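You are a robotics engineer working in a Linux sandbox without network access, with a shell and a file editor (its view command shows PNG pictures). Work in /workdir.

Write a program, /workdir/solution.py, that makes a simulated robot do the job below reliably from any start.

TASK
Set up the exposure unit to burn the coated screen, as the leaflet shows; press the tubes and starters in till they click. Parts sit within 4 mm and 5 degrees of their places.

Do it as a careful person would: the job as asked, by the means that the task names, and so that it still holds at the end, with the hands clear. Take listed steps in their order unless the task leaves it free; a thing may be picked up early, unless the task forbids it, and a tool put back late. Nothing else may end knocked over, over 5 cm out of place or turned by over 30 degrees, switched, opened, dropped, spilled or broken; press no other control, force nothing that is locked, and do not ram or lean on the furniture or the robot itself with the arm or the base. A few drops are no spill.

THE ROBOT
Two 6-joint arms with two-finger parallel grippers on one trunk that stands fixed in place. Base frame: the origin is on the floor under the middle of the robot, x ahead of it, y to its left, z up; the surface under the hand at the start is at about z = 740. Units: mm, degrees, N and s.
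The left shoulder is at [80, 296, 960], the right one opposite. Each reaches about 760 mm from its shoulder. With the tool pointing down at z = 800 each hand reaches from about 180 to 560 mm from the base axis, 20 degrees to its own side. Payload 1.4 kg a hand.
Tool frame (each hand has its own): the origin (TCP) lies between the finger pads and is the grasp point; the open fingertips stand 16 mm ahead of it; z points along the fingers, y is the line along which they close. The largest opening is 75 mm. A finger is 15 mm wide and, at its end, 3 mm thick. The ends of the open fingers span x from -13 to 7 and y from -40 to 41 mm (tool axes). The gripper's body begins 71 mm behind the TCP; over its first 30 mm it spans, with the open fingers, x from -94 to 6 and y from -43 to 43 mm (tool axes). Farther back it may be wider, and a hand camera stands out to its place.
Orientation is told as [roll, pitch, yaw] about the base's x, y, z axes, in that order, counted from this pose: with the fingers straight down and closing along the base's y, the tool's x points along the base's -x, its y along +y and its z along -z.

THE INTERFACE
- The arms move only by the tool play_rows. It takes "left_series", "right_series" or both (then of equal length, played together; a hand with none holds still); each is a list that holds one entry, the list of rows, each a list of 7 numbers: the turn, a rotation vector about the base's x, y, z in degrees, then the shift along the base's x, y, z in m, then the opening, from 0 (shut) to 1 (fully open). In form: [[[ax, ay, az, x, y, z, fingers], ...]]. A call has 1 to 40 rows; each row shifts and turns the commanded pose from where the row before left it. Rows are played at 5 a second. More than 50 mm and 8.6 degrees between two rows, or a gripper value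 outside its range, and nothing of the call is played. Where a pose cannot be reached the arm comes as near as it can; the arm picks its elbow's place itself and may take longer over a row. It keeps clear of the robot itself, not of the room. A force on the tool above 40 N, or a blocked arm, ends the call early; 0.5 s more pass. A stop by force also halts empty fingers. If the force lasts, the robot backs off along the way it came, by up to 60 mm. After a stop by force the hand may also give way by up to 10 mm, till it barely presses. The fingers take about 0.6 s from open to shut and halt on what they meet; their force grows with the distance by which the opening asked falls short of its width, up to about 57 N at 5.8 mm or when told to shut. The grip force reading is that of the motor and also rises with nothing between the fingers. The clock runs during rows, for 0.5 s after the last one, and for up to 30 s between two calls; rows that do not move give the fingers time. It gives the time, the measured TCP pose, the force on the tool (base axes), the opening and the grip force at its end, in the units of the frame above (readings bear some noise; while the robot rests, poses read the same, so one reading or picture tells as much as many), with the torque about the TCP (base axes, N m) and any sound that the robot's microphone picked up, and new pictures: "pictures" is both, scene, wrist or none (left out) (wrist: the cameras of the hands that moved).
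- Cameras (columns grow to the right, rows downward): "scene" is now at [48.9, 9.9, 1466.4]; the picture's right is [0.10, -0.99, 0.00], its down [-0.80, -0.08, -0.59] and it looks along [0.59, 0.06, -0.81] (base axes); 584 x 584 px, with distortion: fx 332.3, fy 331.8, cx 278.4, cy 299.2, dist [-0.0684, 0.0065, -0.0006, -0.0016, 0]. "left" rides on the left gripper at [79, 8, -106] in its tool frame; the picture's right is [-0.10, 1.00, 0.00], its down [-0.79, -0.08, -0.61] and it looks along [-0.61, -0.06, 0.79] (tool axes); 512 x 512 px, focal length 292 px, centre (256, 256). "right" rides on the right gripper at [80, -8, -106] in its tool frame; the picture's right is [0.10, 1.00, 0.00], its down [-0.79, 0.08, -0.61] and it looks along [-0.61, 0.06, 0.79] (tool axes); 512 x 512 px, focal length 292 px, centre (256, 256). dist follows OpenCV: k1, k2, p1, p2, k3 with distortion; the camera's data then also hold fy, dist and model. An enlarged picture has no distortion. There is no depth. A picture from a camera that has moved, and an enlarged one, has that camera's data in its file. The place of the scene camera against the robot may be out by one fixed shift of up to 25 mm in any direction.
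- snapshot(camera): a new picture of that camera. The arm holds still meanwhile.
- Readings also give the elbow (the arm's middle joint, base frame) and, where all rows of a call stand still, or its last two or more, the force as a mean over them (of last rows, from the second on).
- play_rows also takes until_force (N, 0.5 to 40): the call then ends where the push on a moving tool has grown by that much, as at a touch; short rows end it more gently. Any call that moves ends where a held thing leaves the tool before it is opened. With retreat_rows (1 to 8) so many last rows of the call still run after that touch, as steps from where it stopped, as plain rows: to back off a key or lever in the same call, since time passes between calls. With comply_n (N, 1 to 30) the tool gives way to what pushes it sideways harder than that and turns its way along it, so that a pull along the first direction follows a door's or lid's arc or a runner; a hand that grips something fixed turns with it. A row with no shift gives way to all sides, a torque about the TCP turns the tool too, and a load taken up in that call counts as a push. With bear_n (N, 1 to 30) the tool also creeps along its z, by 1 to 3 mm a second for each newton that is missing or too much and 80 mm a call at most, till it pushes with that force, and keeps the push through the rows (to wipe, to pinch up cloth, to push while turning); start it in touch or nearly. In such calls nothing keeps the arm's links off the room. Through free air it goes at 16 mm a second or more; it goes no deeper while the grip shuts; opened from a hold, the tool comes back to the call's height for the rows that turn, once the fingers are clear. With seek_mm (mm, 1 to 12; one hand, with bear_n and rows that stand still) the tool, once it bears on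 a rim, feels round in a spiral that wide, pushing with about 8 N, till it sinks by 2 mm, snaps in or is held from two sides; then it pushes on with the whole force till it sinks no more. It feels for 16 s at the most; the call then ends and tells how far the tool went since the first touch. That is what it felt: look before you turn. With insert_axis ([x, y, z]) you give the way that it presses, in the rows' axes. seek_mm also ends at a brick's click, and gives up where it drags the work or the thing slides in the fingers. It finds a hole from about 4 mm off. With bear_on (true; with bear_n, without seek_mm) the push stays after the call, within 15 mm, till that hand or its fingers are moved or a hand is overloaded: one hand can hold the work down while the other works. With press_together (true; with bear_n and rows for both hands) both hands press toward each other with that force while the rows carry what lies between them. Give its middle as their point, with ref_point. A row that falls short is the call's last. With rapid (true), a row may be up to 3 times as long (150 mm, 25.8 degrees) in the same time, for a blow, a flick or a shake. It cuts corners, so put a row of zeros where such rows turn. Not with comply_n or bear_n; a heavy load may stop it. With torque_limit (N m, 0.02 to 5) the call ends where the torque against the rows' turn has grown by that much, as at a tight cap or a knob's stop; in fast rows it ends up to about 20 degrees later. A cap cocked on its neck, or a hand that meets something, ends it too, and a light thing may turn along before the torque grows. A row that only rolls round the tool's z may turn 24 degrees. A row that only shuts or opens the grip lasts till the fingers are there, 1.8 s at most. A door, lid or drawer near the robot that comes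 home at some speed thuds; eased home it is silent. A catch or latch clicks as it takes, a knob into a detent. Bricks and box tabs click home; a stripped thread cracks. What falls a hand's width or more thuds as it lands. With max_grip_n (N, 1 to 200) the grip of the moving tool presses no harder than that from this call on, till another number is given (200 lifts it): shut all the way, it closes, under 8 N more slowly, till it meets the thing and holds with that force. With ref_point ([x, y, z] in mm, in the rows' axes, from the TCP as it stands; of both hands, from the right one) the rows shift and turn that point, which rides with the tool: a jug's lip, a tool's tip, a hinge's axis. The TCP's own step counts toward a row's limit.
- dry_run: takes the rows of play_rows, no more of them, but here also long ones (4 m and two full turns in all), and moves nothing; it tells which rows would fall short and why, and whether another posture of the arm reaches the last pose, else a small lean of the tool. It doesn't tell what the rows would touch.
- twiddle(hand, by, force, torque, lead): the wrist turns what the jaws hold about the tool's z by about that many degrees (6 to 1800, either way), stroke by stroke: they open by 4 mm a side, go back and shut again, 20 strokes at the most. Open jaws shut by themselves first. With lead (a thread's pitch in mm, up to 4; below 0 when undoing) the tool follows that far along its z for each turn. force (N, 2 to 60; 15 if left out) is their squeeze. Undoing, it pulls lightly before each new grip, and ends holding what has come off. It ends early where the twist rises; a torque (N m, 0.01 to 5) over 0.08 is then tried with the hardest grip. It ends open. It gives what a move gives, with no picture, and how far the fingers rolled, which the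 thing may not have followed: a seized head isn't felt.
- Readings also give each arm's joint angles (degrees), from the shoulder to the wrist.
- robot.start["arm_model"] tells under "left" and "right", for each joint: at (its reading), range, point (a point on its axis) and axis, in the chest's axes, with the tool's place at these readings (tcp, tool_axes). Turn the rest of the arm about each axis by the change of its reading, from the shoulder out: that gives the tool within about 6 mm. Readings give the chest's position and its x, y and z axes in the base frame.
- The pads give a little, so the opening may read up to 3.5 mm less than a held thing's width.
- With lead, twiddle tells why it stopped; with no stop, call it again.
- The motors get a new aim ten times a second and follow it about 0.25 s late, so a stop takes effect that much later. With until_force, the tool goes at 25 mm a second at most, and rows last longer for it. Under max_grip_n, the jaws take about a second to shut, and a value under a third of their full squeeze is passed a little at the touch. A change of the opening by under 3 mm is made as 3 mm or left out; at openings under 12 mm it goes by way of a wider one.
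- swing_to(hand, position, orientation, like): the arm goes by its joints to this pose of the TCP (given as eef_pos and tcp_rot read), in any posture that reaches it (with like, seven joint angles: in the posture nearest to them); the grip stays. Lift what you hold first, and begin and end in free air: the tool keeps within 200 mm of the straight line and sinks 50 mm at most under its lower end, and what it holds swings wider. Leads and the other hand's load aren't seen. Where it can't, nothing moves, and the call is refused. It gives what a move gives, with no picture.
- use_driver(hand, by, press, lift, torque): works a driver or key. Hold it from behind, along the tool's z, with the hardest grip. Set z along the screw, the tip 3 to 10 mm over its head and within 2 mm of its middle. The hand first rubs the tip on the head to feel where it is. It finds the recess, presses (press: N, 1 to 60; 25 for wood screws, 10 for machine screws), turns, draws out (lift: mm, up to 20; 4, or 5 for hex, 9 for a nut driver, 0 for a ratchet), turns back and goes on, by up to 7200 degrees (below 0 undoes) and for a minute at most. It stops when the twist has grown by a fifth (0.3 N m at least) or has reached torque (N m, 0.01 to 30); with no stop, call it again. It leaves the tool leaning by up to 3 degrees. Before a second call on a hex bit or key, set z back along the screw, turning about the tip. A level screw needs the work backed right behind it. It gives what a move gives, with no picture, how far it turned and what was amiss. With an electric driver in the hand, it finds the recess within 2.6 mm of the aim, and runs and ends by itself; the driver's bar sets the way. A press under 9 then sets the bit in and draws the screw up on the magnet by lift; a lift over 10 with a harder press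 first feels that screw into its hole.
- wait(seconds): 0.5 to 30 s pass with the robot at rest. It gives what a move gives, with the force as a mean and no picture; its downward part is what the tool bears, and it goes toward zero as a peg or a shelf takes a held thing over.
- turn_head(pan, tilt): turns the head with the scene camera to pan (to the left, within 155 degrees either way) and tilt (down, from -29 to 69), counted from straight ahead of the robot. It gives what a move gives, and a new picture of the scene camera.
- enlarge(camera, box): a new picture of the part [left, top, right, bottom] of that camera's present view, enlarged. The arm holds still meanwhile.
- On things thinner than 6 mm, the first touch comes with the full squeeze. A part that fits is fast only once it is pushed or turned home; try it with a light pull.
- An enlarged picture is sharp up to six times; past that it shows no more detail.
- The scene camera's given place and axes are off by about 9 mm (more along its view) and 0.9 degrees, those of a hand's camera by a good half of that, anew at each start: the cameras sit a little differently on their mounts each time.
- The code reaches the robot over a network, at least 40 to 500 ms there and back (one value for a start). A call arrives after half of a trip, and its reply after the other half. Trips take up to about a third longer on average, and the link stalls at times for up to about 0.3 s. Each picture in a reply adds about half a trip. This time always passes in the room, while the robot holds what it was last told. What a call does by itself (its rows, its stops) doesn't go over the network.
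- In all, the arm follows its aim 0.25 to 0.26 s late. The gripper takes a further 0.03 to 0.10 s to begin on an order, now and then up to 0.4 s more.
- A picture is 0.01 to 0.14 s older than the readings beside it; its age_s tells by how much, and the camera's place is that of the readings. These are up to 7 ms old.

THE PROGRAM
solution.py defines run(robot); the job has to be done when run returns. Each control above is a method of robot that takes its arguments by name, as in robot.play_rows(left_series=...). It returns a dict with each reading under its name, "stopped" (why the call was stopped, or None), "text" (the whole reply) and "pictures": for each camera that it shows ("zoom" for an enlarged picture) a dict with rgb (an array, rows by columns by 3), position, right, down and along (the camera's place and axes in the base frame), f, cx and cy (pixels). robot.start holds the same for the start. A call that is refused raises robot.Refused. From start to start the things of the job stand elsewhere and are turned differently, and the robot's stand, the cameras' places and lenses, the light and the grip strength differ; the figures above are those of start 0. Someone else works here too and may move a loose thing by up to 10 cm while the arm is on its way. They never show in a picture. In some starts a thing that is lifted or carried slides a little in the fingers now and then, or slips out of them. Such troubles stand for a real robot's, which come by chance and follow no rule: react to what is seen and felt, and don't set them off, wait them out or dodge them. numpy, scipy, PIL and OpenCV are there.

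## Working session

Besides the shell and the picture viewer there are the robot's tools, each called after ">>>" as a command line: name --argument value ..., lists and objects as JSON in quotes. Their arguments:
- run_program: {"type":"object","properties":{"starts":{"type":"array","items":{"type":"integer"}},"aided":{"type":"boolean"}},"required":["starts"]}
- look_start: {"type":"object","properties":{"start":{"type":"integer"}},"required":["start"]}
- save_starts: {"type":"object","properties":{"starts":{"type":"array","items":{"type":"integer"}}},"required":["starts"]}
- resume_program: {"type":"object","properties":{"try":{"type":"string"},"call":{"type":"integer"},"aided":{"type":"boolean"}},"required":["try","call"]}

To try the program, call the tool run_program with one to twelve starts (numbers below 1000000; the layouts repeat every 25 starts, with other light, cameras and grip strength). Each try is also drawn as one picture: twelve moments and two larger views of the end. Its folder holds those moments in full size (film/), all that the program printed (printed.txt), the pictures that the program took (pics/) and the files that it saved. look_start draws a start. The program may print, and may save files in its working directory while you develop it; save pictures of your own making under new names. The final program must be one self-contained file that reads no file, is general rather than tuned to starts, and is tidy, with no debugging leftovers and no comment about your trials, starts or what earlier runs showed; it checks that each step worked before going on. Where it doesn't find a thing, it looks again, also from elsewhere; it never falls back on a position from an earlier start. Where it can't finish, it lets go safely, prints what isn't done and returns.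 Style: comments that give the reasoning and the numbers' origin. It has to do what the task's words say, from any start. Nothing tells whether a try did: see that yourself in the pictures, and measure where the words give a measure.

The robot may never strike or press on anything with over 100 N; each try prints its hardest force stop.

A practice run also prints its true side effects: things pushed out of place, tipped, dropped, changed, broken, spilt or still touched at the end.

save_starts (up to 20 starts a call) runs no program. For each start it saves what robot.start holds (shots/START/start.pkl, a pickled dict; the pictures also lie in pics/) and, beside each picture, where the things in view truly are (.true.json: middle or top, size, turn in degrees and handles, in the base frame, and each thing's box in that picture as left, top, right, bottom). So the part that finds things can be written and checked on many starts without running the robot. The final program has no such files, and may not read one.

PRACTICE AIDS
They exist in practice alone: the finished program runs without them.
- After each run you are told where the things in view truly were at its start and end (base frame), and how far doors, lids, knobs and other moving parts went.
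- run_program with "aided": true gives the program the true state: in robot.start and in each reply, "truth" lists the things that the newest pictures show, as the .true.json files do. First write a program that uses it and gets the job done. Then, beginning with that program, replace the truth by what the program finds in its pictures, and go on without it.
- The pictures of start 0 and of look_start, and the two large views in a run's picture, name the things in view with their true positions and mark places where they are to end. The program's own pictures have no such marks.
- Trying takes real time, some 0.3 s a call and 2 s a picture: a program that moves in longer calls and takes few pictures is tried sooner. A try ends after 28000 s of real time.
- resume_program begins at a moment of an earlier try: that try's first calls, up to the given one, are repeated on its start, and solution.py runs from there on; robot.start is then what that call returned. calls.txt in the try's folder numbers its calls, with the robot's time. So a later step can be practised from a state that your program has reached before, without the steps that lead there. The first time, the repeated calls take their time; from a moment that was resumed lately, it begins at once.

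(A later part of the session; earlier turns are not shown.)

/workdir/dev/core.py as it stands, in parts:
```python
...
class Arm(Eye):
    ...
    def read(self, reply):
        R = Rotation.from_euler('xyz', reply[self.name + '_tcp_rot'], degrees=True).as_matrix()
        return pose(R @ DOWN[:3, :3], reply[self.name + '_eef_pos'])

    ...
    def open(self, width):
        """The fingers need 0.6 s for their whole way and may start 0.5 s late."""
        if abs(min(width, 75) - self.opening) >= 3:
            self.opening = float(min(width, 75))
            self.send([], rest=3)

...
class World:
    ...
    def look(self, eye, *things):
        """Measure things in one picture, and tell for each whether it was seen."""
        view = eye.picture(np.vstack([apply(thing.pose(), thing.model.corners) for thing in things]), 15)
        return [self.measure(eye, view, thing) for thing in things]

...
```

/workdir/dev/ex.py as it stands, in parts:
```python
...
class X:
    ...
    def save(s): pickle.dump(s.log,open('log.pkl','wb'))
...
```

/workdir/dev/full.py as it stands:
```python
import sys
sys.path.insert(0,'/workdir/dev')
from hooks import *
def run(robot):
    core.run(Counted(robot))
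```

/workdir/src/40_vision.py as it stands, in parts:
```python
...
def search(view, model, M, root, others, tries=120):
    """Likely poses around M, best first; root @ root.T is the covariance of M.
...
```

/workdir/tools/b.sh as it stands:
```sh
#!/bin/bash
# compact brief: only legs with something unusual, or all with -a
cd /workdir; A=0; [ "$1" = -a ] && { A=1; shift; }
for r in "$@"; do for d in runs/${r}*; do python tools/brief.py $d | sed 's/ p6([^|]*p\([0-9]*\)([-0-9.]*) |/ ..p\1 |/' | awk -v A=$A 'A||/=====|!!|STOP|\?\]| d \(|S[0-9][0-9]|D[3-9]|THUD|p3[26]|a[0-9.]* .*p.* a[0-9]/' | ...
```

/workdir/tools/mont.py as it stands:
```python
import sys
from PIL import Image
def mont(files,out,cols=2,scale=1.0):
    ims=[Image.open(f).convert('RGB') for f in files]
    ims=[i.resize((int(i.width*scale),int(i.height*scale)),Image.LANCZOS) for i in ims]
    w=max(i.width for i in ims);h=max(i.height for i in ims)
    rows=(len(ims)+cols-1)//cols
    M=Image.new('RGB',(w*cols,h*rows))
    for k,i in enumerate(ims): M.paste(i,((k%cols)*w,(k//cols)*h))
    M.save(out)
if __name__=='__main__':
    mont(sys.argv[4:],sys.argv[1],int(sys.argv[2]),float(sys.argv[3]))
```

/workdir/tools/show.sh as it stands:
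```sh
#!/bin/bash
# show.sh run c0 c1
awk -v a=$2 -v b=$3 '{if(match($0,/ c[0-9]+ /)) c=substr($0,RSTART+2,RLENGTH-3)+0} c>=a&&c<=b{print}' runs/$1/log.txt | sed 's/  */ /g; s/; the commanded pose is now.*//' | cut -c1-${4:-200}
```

>>> run_program --starts '[6]'

```text
start 6: the program ran to its end; ended at 538 s after 341 calls; force stops 0; side effects: none; picture: runs/029_start6/film.png
truly, at the start (base frame, mm): exposure case middle [491.0, -12.0, 772.0], turned -16.0 degrees; glass plate middle [584.0, 362.0, 764.0], turned -140.0 degrees; film positive middle [551.0, -278.0, 755.0], turned -89.0 degrees; coated screen middle [338.0, 356.0, 759.0], turned -6.0 degrees; pressure pad middle [619.0, -445.0, 772.0], turned -60.0 degrees; steel weight middle [405.0, 250.0, 767.0], turned -144.0 degrees; steel weight middle [341.0, 220.0, 767.0], turned 31.0 degrees; lamp tube middle [342.0, -389.0, 757.0], turned 177.0 degrees; lamp starter middle [519.0, -148.0, 750.0], turned 39.0 degrees; lamp tube middle [379.0, -290.0, 761.0], turned -89.0 degrees; lamp starter middle [278.0, -482.0, 750.0], turned 157.0 degrees; lamp tube middle [505.0, -484.0, 757.0], turned -105.0 degrees; lamp starter middle [452.0, -260.0, 759.0], turned -134.0 degrees; lamp board middle [473.0, -354.0, 750.0], turned -89.0 degrees; glass board middle [470.0, 335.0, 744.0], turned -90.0 degrees; folded teal t-shirt middle [505.0, -729.0, 792.0], turned -90.0 degrees
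truly, at the end (base frame, mm): exposure case middle [426.0, -17.0, 772.0], turned -9.0 degrees; glass plate middle [584.0, 362.0, 764.0], turned -140.0 degrees; film positive middle [551.0, -278.0, 755.0], turned -89.0 degrees; coated screen middle [338.0, 356.0, 759.0], turned -6.0 degrees; pressure pad middle [618.0, -445.0, 772.0], turned -60.0 degrees; steel weight middle [405.0, 250.0, 767.0], turned -144.0 degrees; steel weight middle [341.0, 220.0, 767.0], turned 31.0 degrees; lamp tube middle [396.0, -56.0, 768.0], turned 171.0 degrees; lamp starter middle [519.0, -148.0, 750.0], turned 39.0 degrees; lamp tube middle [403.0, -12.0, 768.0], turned 171.0 degrees; lamp starter middle [504.0, -28.0, 770.0], turned -43.0 degrees; lamp tube middle [410.0, 32.0, 768.0], turned 171.0 degrees; lamp starter middle [496.0, -73.0, 770.0], turned -161.0 degrees
Trying again: the right arm was stopped
Trying again: the right arm is held up
Trying again: the right arm is held up
Trying again: the right arm is held up
Trying again: the right arm is held up
Trying again: the right arm is held up
Trying again: the right arm is held up
Trying again: the right arm is held up
Trying again: the right arm is held up
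Trying again: the right arm is held up
Trying again: the right arm is held up
Trying again: the right arm is held up
Giving up: it went wrong too often
Trying again: the right arm is held up
Trying again: the right arm is held up
Trying again: the right arm is held up
Not put in: starter, glass, film, screen, pad, weight, weight
```

```bash
cd /workdir && ls runs/029_start6 runs/029_start6/pics | head -30; wc runs/029_start6/calls.txt; sed -n 290,345p runs/029_start6/calls.txt | cut -c1-260
```

```text
runs/029_start6:
calls.txt
film
film.png
pics
printed.txt
solution.py

runs/029_start6/pics:
000_left.json
000_left.png
000_right.json
000_right.png
000_scene.json
000_scene.png
001_zoom.json
001_zoom.png
002_zoom.json
002_zoom.png
006_scene.json
006_scene.png
007_zoom.json
007_zoom.png
008_zoom.json
008_zoom.png
009_zoom.json
009_zoom.png
010_zoom.json
010_zoom.png
011_zoom.json
 341 1364 7177 runs/029_start6/calls.txt
290 436.0 s play_rows
291 436.8 s play_rows
292 437.6 s play_rows
293 438.3 s play_rows
294 440.5 s play_rows
295 441.3 s play_rows
296 442.1 s play_rows
297 442.9 s play_rows
298 443.7 s play_rows
299 444.6 s play_rows
300 445.3 s play_rows
301 446.1 s play_rows
302 446.9 s play_rows
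303 447.7 s play_rows
304 448.4 s play_rows
305 449.2 s play_rows
306 450.0 s play_rows
307 450.7 s play_rows
308 452.1 s play_rows
309 453.9 s play_rows
310 454.9 s play_rows
311 455.8 s play_rows
312 457.2 s play_rows
313 459.6 s play_rows
314 462.4 s play_rows
315 466.8 s play_rows
316 471.6 s play_rows
317 473.0 s play_rows
318 473.8 s play_rows
319 474.9 s play_rows
320 476.7 s play_rows
321 481.0 s play_rows
322 484.6 s play_rows
323 484.7 s enlarge
324 489.1 s play_rows
325 493.9 s play_rows
326 495.2 s play_rows
327 496.0 s play_rows
328 497.0 s play_rows
329 498.4 s play_rows
330 503.2 s play_rows
331 510.0 s play_rows
332 514.2 s play_rows
333 516.0 s play_rows
334 517.4 s play_rows
335 518.1 s play_rows
336 519.1 s play_rows
337 520.8 s play_rows
338 525.6 s play_rows
339 525.7 s enlarge
340 532.9 s play_rows
341 538.2 s play_rows
```

View /workdir/runs/029_start6/film.png

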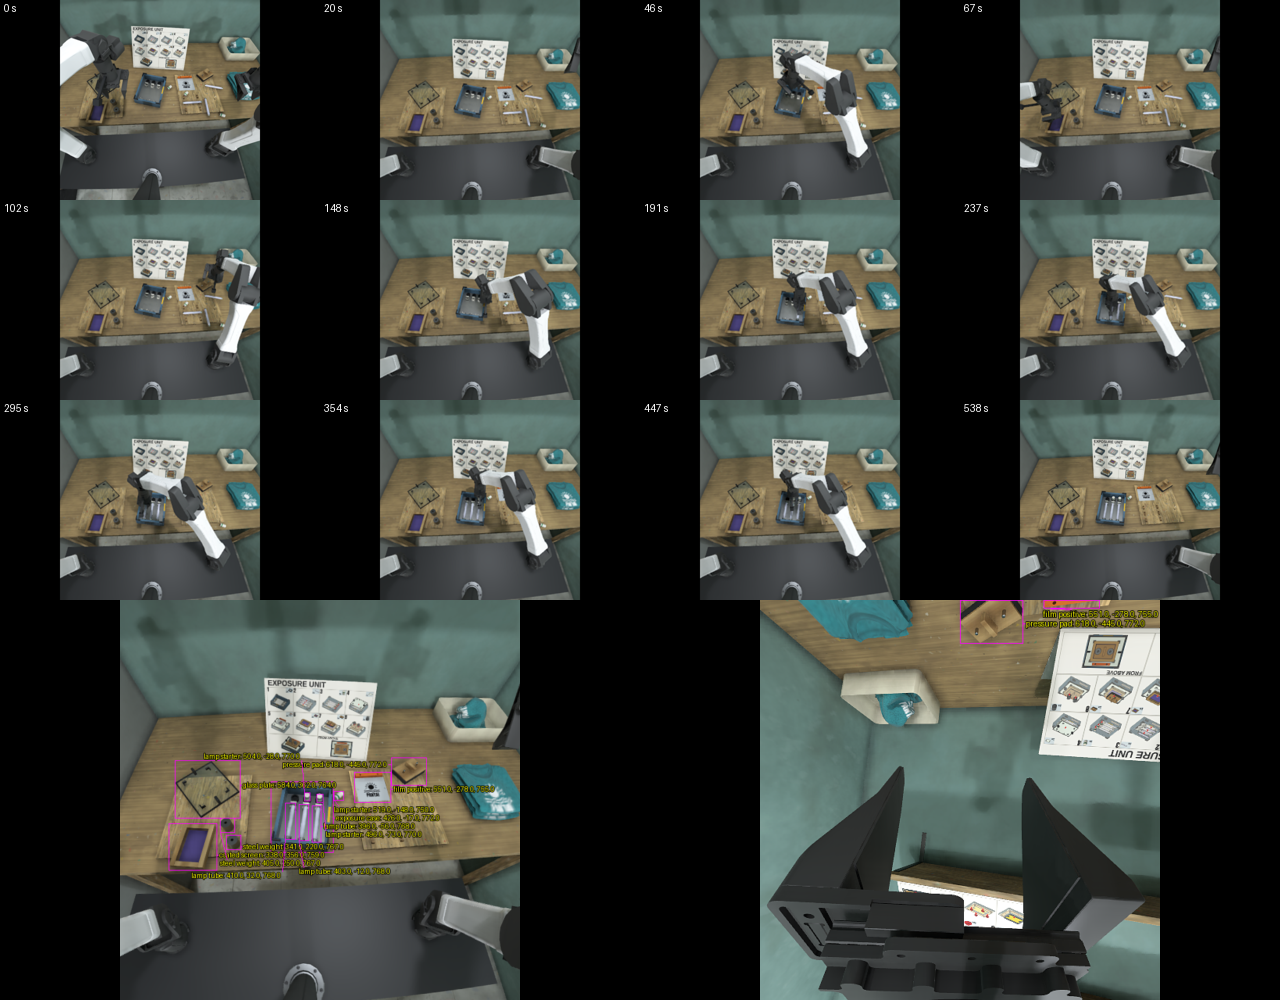

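```bash
cd /workdir && cp dev/full.py solution.py; grep -h -B3 -A3 -i "stopped\|blocked" runs/02[5-8]_start*/log.txt | cut -c1-330 | head -70
```

```text
    l c76 t202 at [509.6  -7.2 789.3] lag [-33.1 -10.7  -1.4   1.    4.3  -4. ] F [13. -1. -2.] w 13.0
       miss [-12.8  -5.2  -0.2   0.8   4.3  -2.4]
    l c77 t203 at [497.6  -7.1 788.3] lag [-41.7 -17.8  -0.5  -0.3   5.1  -6.1] F [ 6.  4. -0.] w 13.6
!! drag Blocked('the left arm is held up') 
!! prepare Blocked('the left arm is held up') 
>> empty_hand c77 02:31:24
    l c78 t205 at [493.9  -5.9 788.2] lag [-29.4 -11.9  -1.5   0.7   2.4  -4.9] F [12.  1. -1.] w 14.2
>> let_go . c78 02:31:25
--
    l c103 t269 at [471.6   2.  786. ] lag [-44.3  -3.6  -2.2   2.1   6.6  -4.5] F [13. -1.  1.] w 13.9
       miss [-8.3 -2.8  0.4  1.9  6.1 -1.9]
    l c104 t270 at [456.    3.9 786.1] lag [-45.2  -8.1  -2.3   1.7   6.5  -5.3] F [14. -1. -0.] w 13.9
!! drag Blocked('the left arm is held up') 
!! prepare Blocked('the left arm is held up') 
>> empty_hand c104 02:32:33
    l c105 t272 at [445.7   4.8 785. ] lag [-34.   -4.5  -2.2   1.4   4.8  -4.1] F [11. -2.  1.] w 14.5
>> let_go . c105 02:32:35
--
    l c222 t396 at [629.4  68.4 791.9] lag [-58.   26.6 -76.9   5.7  14.4  -0.3] F [ 4. -3. 12.] w 19.9
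       push 12 miss [ 1.8 -0.   4.1 -0.  -0.4  0.1]
    l c223 t397 at [628.3  68.9 790.9] lag [-60.4  27.4 -79.5   6.1  15.3  -0.1] F [-8.  2. 13.] w 19.9
    l c224 t399 at [631.5  67.9 797.5] lag [ -82.8   35.9 -104.6    7.7   20.3   -0.4] F [-4.  2.  1.] w 19.9 stopped in row 1 (left hand): the arm was blocked; the commanded pose is now the measured one
       push 16 miss [-0.5  0.5 -1.4  0.2  0.5  0.2]
    l c225 t400 at [629.6  67.7 791.8] lag [-61.8  28.6 -80.5   6.3  14.7  -0. ] F [ 4. -3. 12.] w 19.9
    l c226 t401 at [631.5  67.8 797.2] lag [-106.5   45.2 -124.1    9.8   24.7   -0.4] F [-8.  4.  1.] w 19.9 stopped in row 1 (left hand): the arm was blocked; the commanded pose is now the measured one
       push 20 miss [-0.6  0.5 -1.2  0.5 -0.1  0.4]
    l c227 t402 at [628.7  66.9 790.9] lag [-61.1  29.4 -79.6   6.2  14.3  -0. ] F [-6.  4. 14.] w 19.9
    l c228 t404 at [630.8  67.2 795.3] lag [-130.1   55.4 -139.8   11.2   29.5   -0.4] F [-10.   6.  -0.] w 19.9 heard: snap stopped in row 1 (left hand): the arm was blocked; the commanded pose is now the measured one
       push 24 miss [-0.   1.   0.6  0.1 -0.3  0.4]
<< press True
    l c229 t404 at [631.4  68.5 795.4] lag [ 0.3  2.  -3.5  0.2 -0.3  0.5] F [-7.  2.  2.] w 19.9
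--
    l c390 t662 at [583.5 144.8 779.8] lag [-99.4  25.9 -90.8   5.9  21.7  -0.4] F [-2.  0. 25.] w 19.9
       push 28 miss [ 7.2  0.2  9.4 -0.1 -1.6 -0.6]
    l c391 t663 at [586.3 145.  784.6] lag [-57.2  14.4 -59.5   4.1  12.9  -0.5] F [-2.  0. 16.] w 19.9
    l c392 t664 at [589.7 144.2 789.8] lag [-123.7   31.1 -112.7    6.    27.1   -0.4] F [-2.  0.  3.] w 19.9 stopped in row 1 (left hand): the arm was blocked; the commanded pose is now the measured one
       push 32 miss [ 1.   0.8 -0.2 -0.5  0.1 -0.9]
    l c393 t665 at [586.4 142.9 784.7] lag [-57.2  16.5 -59.6   3.9  13.   -0.4] F [-0. -0. 17.] w 19.9
    l c394 t667 at [588.2 143.2 787.3] lag [-140.5   36.8 -120.9    6.8   31.    -0.4] F [-8.  4.  2.] w 19.9 heard: snap stopped in row 1 (left hand): the arm was blocked; the commanded pose is now the measured one
       push 36 miss [ 2.5  1.8  2.4 -0.4  0.3 -0.9]
<< press True
    l c395 t668 at [589.4 142.7 789.8] lag [ 5.6 -1.7 10.7  0.9 -2.6 -0.1] F [ 3. -0. -1.] w 19.9
--
    l c407 t684 at [692.1 350.4 783.3] lag [14.   0.5 33.2 -1.8 -3.6 -0.1] F [-7. -1. -1.] w 21.8
       miss [ 7.2 -1.1 19.1  0.1 -1.8 -0.1]
    l c408 t686 at [686.  348.  791.2] lag [27.2  1.8 54.8 -0.8 -7.6 -0.5] F [-7. -1. -4.] w 21.8
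!! lift Blocked('the left arm is held up') 
!! carry Blocked('the left arm is held up') 
!! advance Blocked('the left arm is held up') 
>> empty_hand c408 02:39:02
    l c409 t687 at [685.3 347.1 791.1] lag [14.7  1.4 33.3 -1.6 -4.  -0.1] F [ 3.  0. -3.] w 21.8
    l c410 t688 at [672.6 343.2 802.8] lag [26.8  4.4 52.6 -0.8 -7.6  0. ] F [ 6.  1. -6.] w 21.8
       miss [13.3  3.7 18.5  1.  -4.   0. ]
    l c411 t690 at [686.6 345.6 793.2] lag [26.6  4.  42.7 -0.1 -7.5 -0.9] F [ 5.  1. -4.] w 21.8
!! empty_hand Blocked('the left arm is held up') 
>> empty_hand c411 02:39:08
    l c412 t691 at [685.  344.1 793.8] lag [15.6  2.  32.6 -1.5 -4.2 -0.1] F [-1. -0. -3.] w 21.8
    l c413 t693 at [672.7 340.3 805.4] lag [26.4  4.3 52.7 -0.7 -7.9  0. ] F [-10.  -1.  -4.] w 21.8
       miss [12.9  3.7 18.5  1.1 -4.4 -0. ]
    l c414 t694 at [685.8 344.3 793.6] lag [27.4  5.1 42.3  0.2 -7.7 -0.9] F [-3. -1. -2.] w 21.8
!! empty_hand Blocked('the left arm is held up') 
>> empty_hand c414 02:39:15
    l c415 t696 at [685.  343.4 794.4] lag [14.8  1.4 32.4 -1.6 -4.1 -0.2] F [ 2.  1. -2.] w 21.8
>> let_go . c415 02:39:18
--
    l c433 t722 at [680.8 341.3 786.3] lag [14.9  1.3 30.4 -1.9 -4.1  0.2] F [ 4.  0. -4.] w 21.8
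       miss [ 6.5  0.2 16.3  0.1 -2.2  0.2]
    l c434 t723 at [677.7 338.4 793.5] lag [24.3  4.4 49.9 -0.4 -7.  -0.1] F [ 7.  0. -4.] w 21.8
!! lift Blocked('the left arm is held up') 
!! carry Blocked('the left arm is held up') 
```

>>> run_program --starts '[6]'

```text
start 6: the program ran to its end; ended at 1021 s after 701 calls; force stops 0; side effects: none; picture: runs/030_start6/film.png
truly, at the start (base frame, mm): exposure case middle [491.0, -12.0, 772.0], turned -16.0 degrees; glass plate middle [584.0, 362.0, 764.0], turned -140.0 degrees; film positive middle [551.0, -278.0, 755.0], turned -89.0 degrees; coated screen middle [338.0, 356.0, 759.0], turned -6.0 degrees; pressure pad middle [619.0, -445.0, 772.0], turned -60.0 degrees; steel weight middle [405.0, 250.0, 767.0], turned -144.0 degrees; steel weight middle [341.0, 220.0, 767.0], turned 31.0 degrees; lamp tube middle [342.0, -389.0, 757.0], turned 177.0 degrees; lamp starter middle [519.0, -148.0, 750.0], turned 39.0 degrees; lamp tube middle [379.0, -290.0, 761.0], turned -89.0 degrees; lamp starter middle [278.0, -482.0, 750.0], turned 157.0 degrees; lamp tube middle [505.0, -484.0, 757.0], turned -105.0 degrees; lamp starter middle [452.0, -260.0, 759.0], turned -134.0 degrees; lamp board middle [473.0, -354.0, 750.0], turned -89.0 degrees; glass board middle [470.0, 335.0, 744.0], turned -90.0 degrees; folded teal t-shirt middle [505.0, -729.0, 792.0], turned -90.0 degrees
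truly, at the end (base frame, mm): exposure case middle [424.0, -16.0, 772.0], turned -8.0 degrees; glass plate middle [424.0, -14.0, 811.0], turned -8.0 degrees; film positive middle [426.0, -1.0, 806.0], turned -7.0 degrees; coated screen middle [423.0, -15.0, 811.0], turned -8.0 degrees; pressure pad middle [424.0, -13.0, 826.0], turned -8.0 degrees; steel weight middle [461.0, -18.0, 845.0], turned -121.0 degrees; steel weight middle [388.0, -8.0, 845.0], turned -29.0 degrees; lamp tube middle [394.0, -56.0, 768.0], turned 172.0 degrees; lamp tube middle [400.0, -11.0, 768.0], turned 172.0 degrees; lamp tube middle [406.0, 33.0, 768.0], turned 172.0 degrees
Trying again: the starter has slid too far in the fingers
Trying again: the starter has slid too far in the fingers
Trying again: something has slipped out of the left hand
The exposure unit is set up.
```

```bash
cd /workdir && W=200 tools/b.sh 030; grep -n "stopped\|out of reach" runs/030_start6/log.txt | cut -c1-250
```

```text
===== runs/030_start6
 [case] [leaf?] [leaf] [glas] [film] [scre] [pad] [tube] [star] [weig] S1 i i i i i i i i i i i i
c61 d (right 1.4 T 10) case L18 | i
c221 c (right 12.5 F 45) starter L46 ?sta49 !!the starter has slid too far in the fingers') EMPTY | i i ?sta51 ?sta52 [star] S53 i
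c266 c (right 12.7 F 45) starter L55 ?sta58 !!the starter has slid too far in the fingers') EMPTY | i i
c475 c (left 3.1 T 0) glass L91 STOP(c486 the held thing left the tool; ) !!something has slipped out of the left hand') EMPTY | i i [glas] S94 i
c617 c (right 5.8 T 40) pad L118 a0.6 | D3.0
1040:    l c486 t732 at [523.6 476.3 816.2] lag [1.8 0.3 1. ] [ 0.2  0.6 -1.4  0.9 -0.5 -0.1] sp39 F [-0.  0. -0.] w 0.0 stopped in row 2 (left hand): the held thing left the tool; the commanded pose is now the measured one
```

```bash
cd /workdir && tools/show.sh 030_start6 221 300 210 | grep -v "miss" | head -90; python tools/mont.py v/a.png 4 .6 runs/030_start6/ov/0{46,47,48,49,50,55,57,58}.jpg
```

```text
 r c221 t341 at [480.1 -73.2 825.7] lag [1. 1.1 5.4] [ 0.1 -0.5 -0.4 0.5 -0.2 -0.4] sp75 F [ 1. -1. -2.] w 30.8
<< let_go None
<< lower None
<< carry True
<< advance True
CHECKPOINT 221
>> advance 0 c221 04:44:50
>> overviews c221 04:44:50
<< overviews .
>> carry Leg(right 12.5 last=False lean 45) case c221 04:44:52
>> grip Leg(right 12.5 last=False lean 45) c221 04:44:52
 r c222 t349 at [ 297.8 -451.6 808.3] lag [-2.5 -4. 0.8] [-0.8 -0.2 0.2 -0.2 -0.4 0.3] sp238 F [-1. 0. 1.] w 30.8
 look46 right starter True sc [0.66, 0.68] n 231 innov [-0.4 0.3 -0.6 -0.2 -2.2 0.5] moved [-0.1 0.2 -0.3 0.3 -0.1 0.2]
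 displacement 0.4
 r c224 t350 at [ 287.9 -465.6 780.3] lag [-3.1 -2.6 -0.5] [-0.6 0.1 0.2 -0.1 -0.2 0.2] sp252 F [-0. 1. 3.] w 30.8
 look47 right starter True sc [0.62, 0.64] n 209 innov [ 0.6 -1. -1. 0.1 -1.6 0.7] moved [ 0.2 -0. -0.1 0.2 -0.1 0.2]
 displacement 0.6
 r c226 t351 at [ 284.6 -468.6 768.5] lag [-1. -2.3 0.2] [-0.6 -0.1 0.1 -0.3 0. 0.5] sp255 F [-3. 2. 3.] w 30.8
 r c227 t352 at [ 286.2 -472.1 763.4] lag [-1.5 -1. -0.5] [-0.5 -0.2 0.3 -0.6 0.3 0.9] sp255 F [-0. 2. 1.] w 30.8
 r c228 t353 at [ 284.6 -473.5 758.6] lag [-1.1 -0.2 -1.1] [-0.4 0. 0.1 -0.2 0.4 0.2] sp258 F [-1. 2. 2.] w 30.8
 r c229 t355 at [ 283.5 -473.3 757.6] lag [ 0. -0.4 -0.1] [-0.2 -0. -0.1 0.1 0.2 0. ] sp259 F [1. 0. 2.] w 19.6
<< grip True
>> lift c229 04:45:08
 r c230 t356 at [ 280.9 -472.5 775.8] lag [ 1.4 -0.9 2.9] [-0.3 -0.7 -0.2 0.4 0.4 -0.1] sp258 F [ 1. -0. -2.] w 19.6
 r c231 t357 at [ 284.2 -473.2 789.9] lag [ 0.2 -0.8 2.9] [-0.3 -0.6 -0.2 0.7 0.2 -0.2] sp255 F [ 0. 0. -2.] w 19.6
 look48 right starter True sc [0.51, 0.52] n 168 innov [-2. 1.3 1.7 -7.5 3.1 -2.4] moved [-1.9 1. 1.3 -5.3 2.2 -1.5]
<< lift None
>> lower None c232 04:45:12
 r c233 t365 at [ 394. -340.3 836.6] lag [ 43.8 64.2 -30.2] [ 9.7 10.2 -7.3 -0.2 -1.3 34.7] sp155 F [ 1. 0. -1.] w 19.6
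 r c234 t369 at [ 437.7 -275.8 806.7] lag [ 0.1 -0.3 -0.3] [ 0.1 0.2 0.2 -0.4 -0.5 -0.3] sp132 F [-2. -1. 0.] w 19.6
 look49 right starter False sc [0.32, 0.55] n 116 innov [ -0.3 -4.2 -3.3 -12.3 -3.2 0. ] moved [0. 0. 0. 0. 0. 0.]
 r c236 t370 at [ 438.2 -274.2 793.1] lag [-1.2 -1. 0.3] [ 0.1 0.1 0.5 -0.3 -0.8 -0.2] sp131 F [-1. 1. 0.] w 19.6
!! lower Trouble('the starter has slid too far in the fingers') 
!! carry Trouble('the starter has slid too far in the fingers') 
!! advance Trouble('the starter has slid too far in the fingers') 
>> empty_hand c236 04:45:33
 r c237 t371 at [ 438.2 -274.2 793.2] lag [-1.2 -1. 0.2] [ 0.1 0.2 0.3 -0.1 -0.9 -0.3] sp132 F [-1. -0. 1.] w 19.6
 r c238 t372 at [ 437.7 -274.9 819. ] lag [-0.8 -0.4 5.5] [ 0.2 -0.8 0.5 0.3 -0.8 -0.2] sp132 F [ 4. 3. -3.] w 19.6
 r c239 t381 at [ 298.4 -436.2 799.6] lag [-17.9 -37.6 -19.5] [-10.2 -2.3 7.7 -8.3 1.1 -35.1] sp229 F [ 2. 2. -0.] w 19.6
 r c240 t384 at [ 281.9 -473.1 781. ] lag [-1.4 -0.7 -0.9] [-0.5 -0.2 0.3 -0.4 0.4 0.3] sp257 F [0. 0. 1.] w 19.6
 r c241 t384 at [ 282.9 -472.4 766.7] lag [-1. -1.4 0.9] [-0.7 -0.5 0.1 -0.1 0.6 0.6] sp258 F [ 4. 0. -3.] w 19.6
 r c242 t385 at [ 282.8 -472.4 762.7] lag [-0.4 -2.2 0.6] [-0.7 -0.4 0.2 -0.6 0.3 0.7] sp258 F [-3. 1. 1.] w 19.6
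 r c243 t386 at [ 283.5 -472.6 757.3] lag [-1.1 -2. -0. ] [-0.7 -0.3 0.3 -0.7 0.4 0.8] sp258 F [-0. 1. 2.] w 19.6
>> let_go . c243 04:46:07
 r c244 t388 at [ 283.5 -472.7 757. ] lag [-1.1 -1.9 0.3] [-0.7 -0.4 0.4 -0.7 0.4 0.6] sp258 F [-1. 0. 2.] w 30.8
 r c245 t388 at [ 284.7 -465.9 773.6] lag [ 0.7 -0.9 3.2] [-0.5 -1.1 0.2 0. 0.6 0.4] sp253 F [-2. -1. 0.] w 30.8
 r c246 t390 at [ 288.2 -458. 802.2] lag [1.5 2.1 2.5] [ 0.2 -0.8 0.1 0.3 0.6 -0.3] sp244 F [ 1. 0. -4.] w 30.8
<< let_go None
<< empty_hand None
>> inspect case c246 04:46:13
 r c247 t391 at [ 289.2 -456.9 802.4] lag [0.5 1. 2.3] [-0. -0.7 0.1 0.3 0.5 -0.2] sp244 F [-1. -0. -0.] w 74.8
 r c248 t399 at [390.2 -36. 902.8] lag [-1.3 0.1 -0.5] [0. 0. 0.1 0.1 0.3 0.1] sp92 F [-3. -4. -2.] w 74.8
 look50 right case True sc [0.75, 0.75] n 1398 innov [0.5 0.6 0.5 0.2 0.1 0.1] moved [0.1 0. 0. 0. 0. 0. ]
<< inspect None
>> inspect starter c249 04:46:23
 r c250 t406 at [ 278.9 -474.6 821.5] lag [-0.2 -2.3 1.9] [-0.5 -0.1 -0.3 0.3 0.2 -0. ] sp203 F [-0. 1. -1.] w 74.8
 look51 right starter False sc [0.02, 0.02] n 228 innov [-22.1 -13.7 1.2 0.4 -0.2 -0.6] moved [0. 0. 0. 0. 0. 0.]
 r c252 t411 at [ 276.1 -478.3 823.7] lag [-1.4 -0.8 1.1] [-0.1 0.1 -0.3 0.6 -0.2 -0.1] sp225 F [-1. 0. 1.] w 74.8
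 look52 right starter False sc [0.03, 0.06] n 241 innov [-34.3 1.5 -1. -0.8 0.8 13. ] moved [0. 0. 0. 0. 0. 0.]
<< inspect None
>> advance 1 c253 04:46:38
>> overviews c253 04:46:38
<< overviews .
 r c254 t416 at [ 301.7 -389.1 1203.2] lag [-2.6 0.7 0.3] [-0.3 -0.1 -0.3 0.7 0.3 -0.2] sp61 F [ 2. -1. 5.] w 74.8
 find scene starter 1 [array([ 272., -562., 757.])] [0.86, 0.62, 0.38, 0.23, 0.3, 0.89]
 survey picture 53
>> inspect starter c264 04:46:55
 r c265 t422 at [ 281. -560.9 830.5] lag [-4.7 0.7 -0. ] [-0.7 -0.2 0.5 0.2 0.3 0. ] sp148 F [-0. 0. 0.] w 74.8
 look54 right starter True sc [0.86] n 227 innov [-2.5 -0.9 -6.2 -0.4 0. -0.1] moved [-1.7 -0.8 -5.6 -0.4 0. -0.1]
<< inspect None
>> carry Leg(right 12.7 last=False lean 45) case c266 04:47:01
>> grip Leg(right 12.7 last=False lean 45) c266 04:47:01
 r c267 t426 at [ 280.4 -559.9 828.7] lag [-4.1 -0.3 1.8] [-0.7 -0.4 0.3 0.4 0.2 0.2] sp149 F [-2. 1. 0.] w 30.6
 r c268 t430 at [ 273.8 -531.3 799.4] lag [-1.4 -0.8 2.5] [-0.3 -0.9 0.6 -0.4 0. -0.1] sp294 F [ 2. -2. -0.] w 30.6
 look55 right starter True sc [0.8, 0.79] n 231 innov [ 0.9 -0. 0.9 0.3 -0.3 -0.1] moved [ 0.4 0.3 0.6 0.2 -0. -0. ]
 displacement 0.8
 r c270 t431 at [ 279.2 -544. 781.4] lag [-2.1 -0. -0.1] [-0.5 -0.4 0.4 -0.2 0.6 0.1] sp296 F [-1. 0. 1.] w 30.6
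 look56 right starter True sc [0.78, 0.79] n 225 innov [-1.4 -0.6 -0.2 -0. -1.8 -0.2] moved [-0.5 -0.2 -0.2 0. -0. -0.1]
 displacement 0.4
 r c272 t432 at [ 276. -545.4 767.9] lag [-1.3 -1.9 1.1] [-0.7 -0.4 0.3 -0.4 0.6 0.6] sp296 F [-2. 2. 2.] w 30.6
 r c273 t433 at [ 276. -548.9 763.1] lag [-0.6 -3.1 0.5] [-0.8 -0.1 -0. -0.5 0.6 0.4] sp296 F [3. 2. 1.] w 30.6
 r c274 t434 at [ 278.3 -552. 758.5] lag [-2.4 -3.1 -0.2] [-0.9 -0. 0. -0.3 0.5 0.2] sp295 F [-4. 1. -1.] w 30.6
 r c275 t436 at [ 277.7 -552.9 758.1] lag [-1.8 -2.2 0.2] [-0.7 -0.1 0.1 -0.2 0.4 0.2] sp294 F [0. 0. 0.] w 19.8
<< grip True
>> lift c275 04:47:18
 r c276 t437 at [ 275.5 -552.2 777.1] lag [-0.4 -3.7 3. ] [-0.8 -0.6 -0.3 0.4 0.5 0.1] sp294 F [ 1. -0. -2.] w 19.8
 r c277 t438 at [ 277.5 -553.4 790.1] lag [-0.5 -2.9 3.5] [-0.7 -0.8 0.1 -0.2 0.6 0.2] sp289 F [-1. 1. -4.] w 19.8
 look57 right starter True sc [0.43, 0.58] n 165 innov [ 0.3 -3.7 1.6 -9.2 0.8 -3.1] moved [ 0.3 -1.8 1.6 -7.3 0.6 -2.4]
<< lift None
>> lower None c278 04:47:22
```

View /workdir/v/a.png

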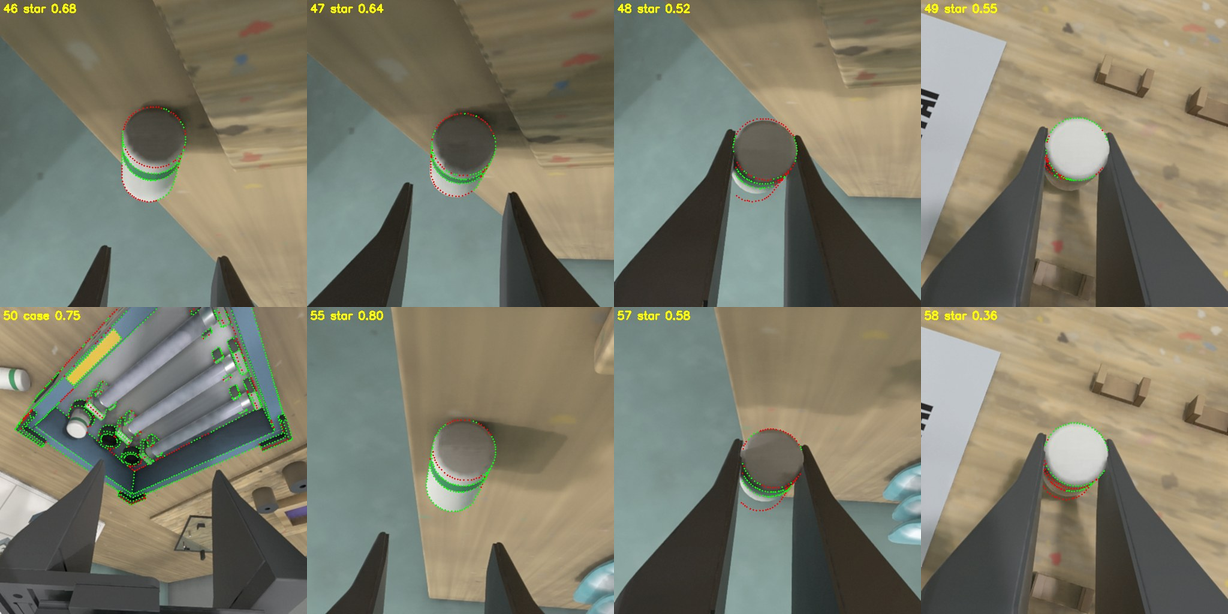

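```bash
cd /workdir && cat tools/slides.py; cat tools/b.sh tools/show.sh; cat tools/brief.py 2>/dev/null | head -60
```

```text
import sys,re,numpy as np
for f in sys.argv[1:]:
    held=None;kind=None;ing=False;o=[];c=0
    for l in open(f+'/log.txt'):
        p=l.split()
        if not p: continue
        m=re.search(r' c(\d+) ',l)
        if m: c=int(m.group(1))
        if p[0]=='>>' and p[1]=='grip': ing=True;kind=None
        if ing and p[0].startswith('look') and not kind: kind=p[2];ing=False
        if p[0]=='>>' and p[1]=='lift': held=kind;n=0
        if p[0]=='>>' and p[1]=='let_go': held=None
        if held and p[0].startswith('look') and p[2]==held:
            v=np.array(re.findall(r'-?\d+\.\d*',l[l.index('moved'):]),float);n+=1
            if p[3]=='False': o.append(f'c{c}:{held[:3]}#{n}?')
            elif np.linalg.norm(v[:3])>3.5 or np.linalg.norm(v[3:])>5: o.append(f'c{c}:{held[:3]}#{n} {np.linalg.norm(v[:3]):.0f}mm/{np.linalg.norm(v[3:]):.0f}d')
        if 'left the tool' in l: o.append(f'c{c}:{held} OUT')
    print(f[5:],', '.join(o))
#!/bin/bash
# compact brief: only legs with something unusual, or all with -a
cd /workdir; A=0; [ "$1" = -a ] && { A=1; shift; }
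for r in "$@"; do for d in runs/${r}*; do python tools/brief.py $d | sed 's/ p6([^|]*p\([0-9]*\)([-0-9.]*) |/ ..p\1 |/' | awk -v A=$A 'A||/=====|!!|STOP|\?\]| d \(|S[0-9][0-9]|D[3-9]|THUD|p3[26]|a[0-9.]* .*p.* a[0-9]/' | cut -c1-${W:-260}; done; done
#!/bin/bash
# show.sh run c0 c1
awk -v a=$2 -v b=$3 '{if(match($0,/ c[0-9]+ /)) c=substr($0,RSTART+2,RLENGTH-3)+0} c>=a&&c<=b{print}' runs/$1/log.txt | sed 's/  */ /g; s/; the commanded pose is now.*//' | cut -c1-${4:-200}
import sys,re
for f in sys.argv[1:]:
    print('=====',f);o='';kind='';ctx=[];lastmiss=None;t=0
    for l in open(f+'/log.txt'):
        l=re.sub(' +',' ',l.strip());p=l.split()
        if not p: continue
        if p[0]=='>>':
            ctx.append(p[1])
            if p[1] in('carry','drag'):
                print(o);o='%s %s %s '%(p[-2],p[1][0],l[l.index('('):l.index(')')+1].replace('last=','').replace('lean ','').replace('True','T').replace('False','F'));kind=''
            if p[1] in('empty_hand','let_go','inspect'): o+={'empty_hand':' EMPTY','let_go':' |','inspect':' i'}[p[1]]
        elif p[0] in('<<','!!'):
            c=ctx.pop() if ctx else ''
            if p[0]=='!!' and (not ctx or ctx[-1] not in 'lower carry advance press'.split() or 0) : o+=' !!'+' '.join(p[2:])[9:60]
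        elif p[0].startswith('look'):
            if not kind and ctx and ctx[-1]=='grip': kind=p[2];o+=kind+' L'+p[0][4:]
            if p[3]=='False': o+=' ?%s%s'%(p[2][:3],p[0][4:])
        elif p[0]=='displacement' and ctx:
            if ctx[-1]=='lower': o+=' a'+p[1]
            elif ctx[-1]=='carry': o+=' D'+p[1]
            elif ctx[-1]=='grip' and float(p[1])>3: o+=' m'+p[1]
        elif p[0]=='push': o+=' p%s(%s)'%(p[1],re.findall(r'-?\d+\.\d*',l[l.index('['):])[2])
        elif p[0]=='find' : o+=' [%s%s]'%(p[2][:4],'?' if 'None' in l else '')
        elif p[0]=='survey': o+=' S'+p[2]
        elif p[0] in 'lr':
            if 'heard' in l: o+=' '+l[l.index('heard')+7:].split()[0].upper()
            if 'stopped' in l: o+=' STOP(%s %s)'%(p[1],l[l.index('stopped'):].partition('): ')[2][:30])
    print(o)
```

```bash
cd /workdir && cat > /tmp/st.py <<'E'
import re,glob,sys
for f in sorted(glob.glob('/workdir/runs/0[23]*/log.txt')):
    if f.split('/')[-2]<'025': continue
    L=open(f).read().splitlines();out=[]
    for i,l in enumerate(L):
        if l.startswith('>> grip'):
            leg=re.search(r'Leg\((.*?)\)',l).group(1);j=i+1;looks=[];lift=False
            while j<len(L) and not L[j].startswith(('>> grip','>> let_go','>> empty')):
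                if L[j].startswith('>> lift'): lift=True
                m=re.search(r'look(\d+) \w+ starter (\w+) sc \[(.*?)\].*innov \[(.*?)\]',L[j])
                if m and lift:
                    v=[float(x) for x in m.group(4).split()];looks.append('%s%s:%.2f/%.0f/%.0f'%('' if m.group(2)=='True' else '?',m.group(1),max(map(float,m.group(3).split(','))),sum(x*x for x in v[:3])**.5,sum(x*x for x in v[3:])**.5))
                j+=1
            if looks: out.append(leg.replace('last=','').replace('lean ','')+' '+' '.join(looks[:3]))
    print(f.split('/')[-2]);[print('   ',o) for o in out]
E
python /tmp/st.py
```

```text
025_start11
    right 16.0 False 0 77:0.87/2/1 78:0.88/1/0
    right 10.0 False 40 82:0.67/3/1 83:0.63/1/1
    left 1.3 True 15 87:0.87/2/1 88:0.88/1/0 89:0.87/1/0
    right 16.2 False 0 92:0.85/1/1 93:0.73/1/1
    right 10.6 False 40 97:0.43/2/1 98:0.68/5/4
    right 1.6 True 20 102:0.72/4/1 103:0.82/1/0 104:0.89/1/0
    right 15.8 False 5 107:0.83/2/0 108:0.82/1/1
    right 10.2 False 45 ?112:0.39/2/2 113:0.44/3/1
    right 1.3 True 15 117:0.83/1/1 118:0.89/1/0 119:0.90/1/0
025_start12
    right 13.7 False 40 38:0.66/1/0 39:0.75/1/1
    left 4.8 True 35 43:0.80/2/1 44:0.94/0/0 45:0.95/1/0
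    right 17.7 False 0 48:0.84/1/1 49:0.85/0/0
    right 12.6 False 40 53:0.43/1/1 54:0.63/2/1
    left 3.3 True 30 58:0.86/2/1 59:0.88/2/0 60:0.92/1/0
    right 18.6 False 30 63:0.67/3/1 64:0.65/2/2
    left 11.2 False 40 68:0.52/2/1 69:0.65/4/3
    left 2.2 True 25 73:0.75/1/0 74:0.90/1/0 75:0.88/1/0
025_start13
    right 12.9 False 45 36:0.56/1/1 37:0.76/6/7
    right 2.6 True 30 41:0.88/2/1 42:0.92/0/0 43:0.88/1/0
    right 12.3 False 55 46:0.79/1/1 47:0.66/1/0
    left 2.0 True 25 51:0.77/1/0 52:0.93/1/0 53:0.90/1/0
    right 16.3 False 0 56:0.80/1/1 57:0.83/1/0
    right 10.8 False 55 61:0.78/1/0 62:0.76/1/0
    left 1.7 True 20 66:0.81/1/1 67:0.95/1/0 68:0.91/0/0
025_start14
    right 10.2 False 40 ?42:0.35/1/2 43:0.76/3/1
    left 1.0 True 10 47:0.77/2/1 48:0.85/1/0 49:0.88/1/0
    right 16.0 False 5 52:0.88/1/0 53:0.81/1/0
    right 11.4 False 55 57:0.76/0/0 58:0.73/1/0
    right 1.3 True 15 62:0.81/1/0 63:0.82/1/0 64:0.86/1/0
    right 16.5 False 10 67:0.86/2/0 68:0.76/1/0
    right 10.3 False 45 ?72:0.41/4/4 73:0.80/8/6
    right 1.4 True 15 77:0.82/4/0 78:0.85/1/0 79:0.79/3/2
025_start3
025_start7
    right 18.3 False 5 47:0.74/2/1 48:0.81/0/0
    right 11.0 False 40 52:0.59/1/2 53:0.78/5/5
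    right 2.7 True 30 57:0.82/3/0 58:0.89/0/0 59:0.85/1/1
    right 19.5 False 25 65:0.80/2/2 66:0.75/1/0
    right 12.7 False 55 70:0.92/2/0 71:0.76/1/0
    right 3.9 True 30 75:0.79/3/0 76:0.95/2/0 77:0.86/2/0
    right 22.7 False 25 80:0.78/1/1 81:0.84/0/0
    left 13.6 False 40 85:0.43/2/2 86:0.64/5/1
    right 4.4 True 35 90:0.83/2/1 91:0.93/0/0 92:0.96/1/0
027_start12
    right 12.3 False 40 38:0.68/1/0 39:0.77/1/0
    left 3.1 True 30 43:0.80/2/0 44:0.91/1/0 45:0.90/1/0
    right 17.4 False 5 48:0.87/2/1 49:0.81/2/0
    left 11.3 False 40 53:0.67/2/3 54:0.74/4/2
    left 2.2 True 25 58:0.78/2/1 59:0.89/1/0 60:0.92/1/0
    right 22.7 False 25 63:0.76/4/2 64:0.68/3/1
    right 10.8 False 40 68:0.59/3/5 69:0.75/2/2
    left 1.7 True 20 73:0.74/1/1 74:0.92/1/0 75:0.91/1/0
027_start13
    right 17.7 False 0 36:0.80/2/1 37:0.81/0/0
    right 12.1 False 55 41:0.85/1/0 42:0.69/0/1
    left 3.0 True 30 46:0.79/4/0 47:0.90/2/0 48:0.86/1/0
    right 12.3 False 40 51:0.79/0/3 52:0.70/0/1
    left 2.1 True 25 56:0.70/3/0 57:0.91/2/0 58:0.83/2/0
    right 16.8 False 0 61:0.82/1/0 62:0.85/0/0
    right 10.8 False 55 66:0.81/1/0 67:0.73/5/1
    left 1.6 True 20 71:0.73/1/1 72:0.90/2/0 73:0.88/0/0
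027_start3
    right 10.0 False 40 38:0.61/1/2 39:0.75/2/1
    left 1.1 True 5 43:0.87/2/1 44:0.85/1/0 45:0.86/1/0
    right 10.7 False 40 48:0.54/1/0 49:0.69/1/0
    left 1.0 True 5 53:0.70/4/1 54:0.88/1/1 55:0.86/1/1
    right 10.5 False 40 58:0.57/2/4 59:0.74/3/1
    left 1.0 True 0 63:0.79/2/0 64:0.90/3/0 65:0.88/0/0
027_start7
    right 10.6 False 40 38:0.45/2/2 39:0.58/3/1
    right 1.3 True 20 43:0.72/4/2 44:0.91/2/0 45:0.86/2/0
    right 17.4 False 15 48:0.75/2/2 49:0.77/0/0
    right 10.6 False 55 53:0.79/2/0 54:0.64/0/0
    right 1.5 True 20 58:0.78/2/0 59:0.94/1/0 60:0.85/1/0
    right 19.5 False 15 69:0.80/2/1 70:0.83/1/0
    right 11.0 False 40 ?74:0.39/2/2 75:0.70/4/3
    right 2.3 True 25 79:0.83/1/0 80:0.90/1/0 81:0.89/0/0
028_start29
028_start30
028_start38
030_start6
    right 10.5 False 40 38:0.62/2/1 39:0.58/1/1
    right 1.4 True 20 43:0.78/3/1 44:0.89/1/0 45:0.88/1/0
    right 12.5 False 45 48:0.52/3/8 ?49:0.55/5/13
    right 12.7 False 45 57:0.58/4/10 ?58:0.36/1/5
    right 13.4 False 45 63:0.54/2/12 64:0.46/1/2
    right 2.1 True 25 68:0.81/1/1 69:0.88/0/0 70:0.85/0/0
    right 17.7 False 5 73:0.83/2/0 74:0.82/3/0
    right 11.1 False 55 78:0.81/1/0 79:0.61/0/0
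    left 1.9 True 25 83:0.73/1/0 84:0.83/1/1 85:0.91/1/1
```

```bash
cd /workdir && python - <<'E'
from PIL import Image
ims=[Image.open(f'runs/030_start6/ov/{n:03d}.jpg').crop((170,170,350,350)).resize((400,400),Image.LANCZOS) for n in (48,49,57,58,63,64)]
W=Image.new('RGB',(1200,800))
for i,m in enumerate(ims): W.paste(m,(i//2*400,i%2*400))
W.save('v/a.png')
E
```

```text
(no output)
```

View /workdir/v/a.png

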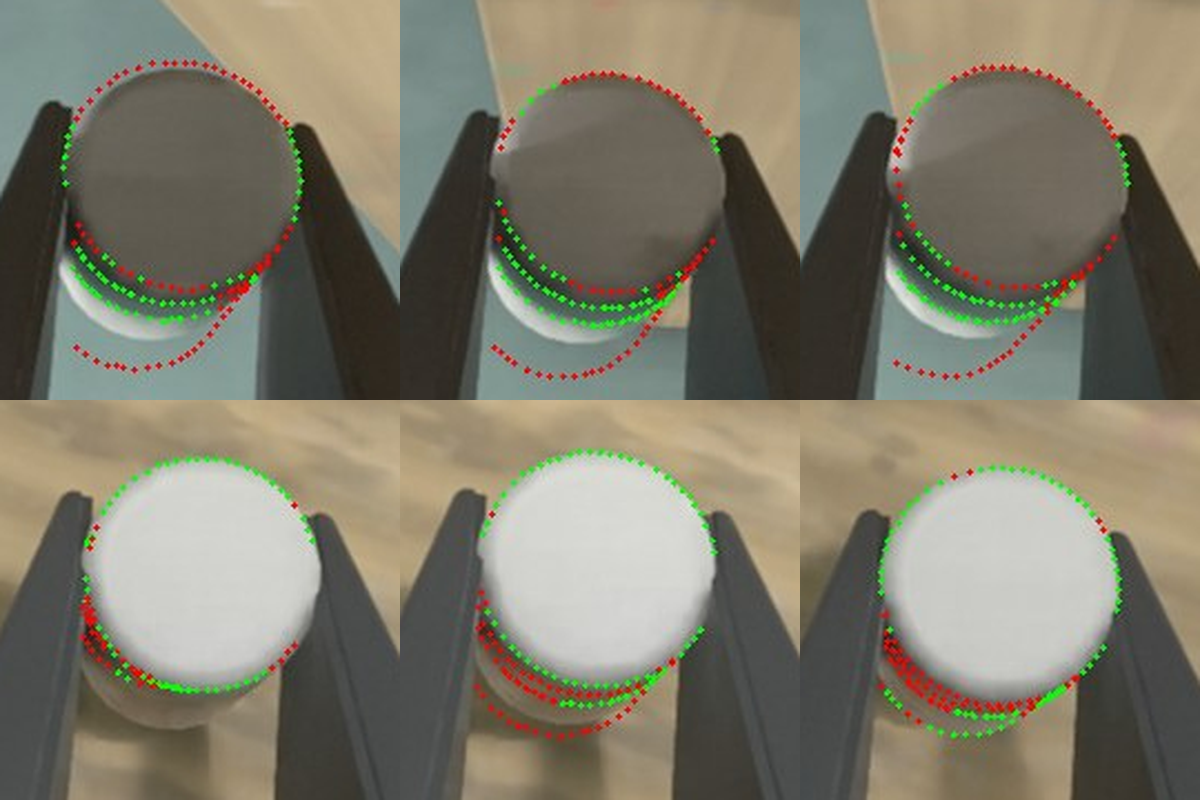

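```bash
cd /workdir && cat > solution.py <<'E'
import sys
sys.path.insert(0,'/workdir/dev')
from dbg import *
def run(robot):
    print(robot.start['text'][:900])
    def show(r):
        print('  ',r['t'],r['right_eef_pos'],r['right_tcp_rot'],r['right_force'],r['right_joint angles'],r['stopped'],[l for l in r['text'].splitlines() if not l.startswith(('t:','left_','right_','chest','head'))])
    r=robot.play_rows(right_series=[[[0,0,0,0,0,0,.41]]*3]);show(r)
    print(robot.dry_run(right_series=[[[0,0,0,0,0,0.01,.41]]])['text'][:600])
    for k in range(2):
        try:
            q=robot.swing_to(hand='right',position=r['right_eef_pos'],orientation=r['right_tcp_rot'],like=r['right_joint angles']);show(q)
        except robot.Refused as e: print('refused',e)
    r=robot.play_rows(right_series=[[[0,0,0,0,0,0,.41]]*3]);show(r)
E
```

```text
(no output)
```

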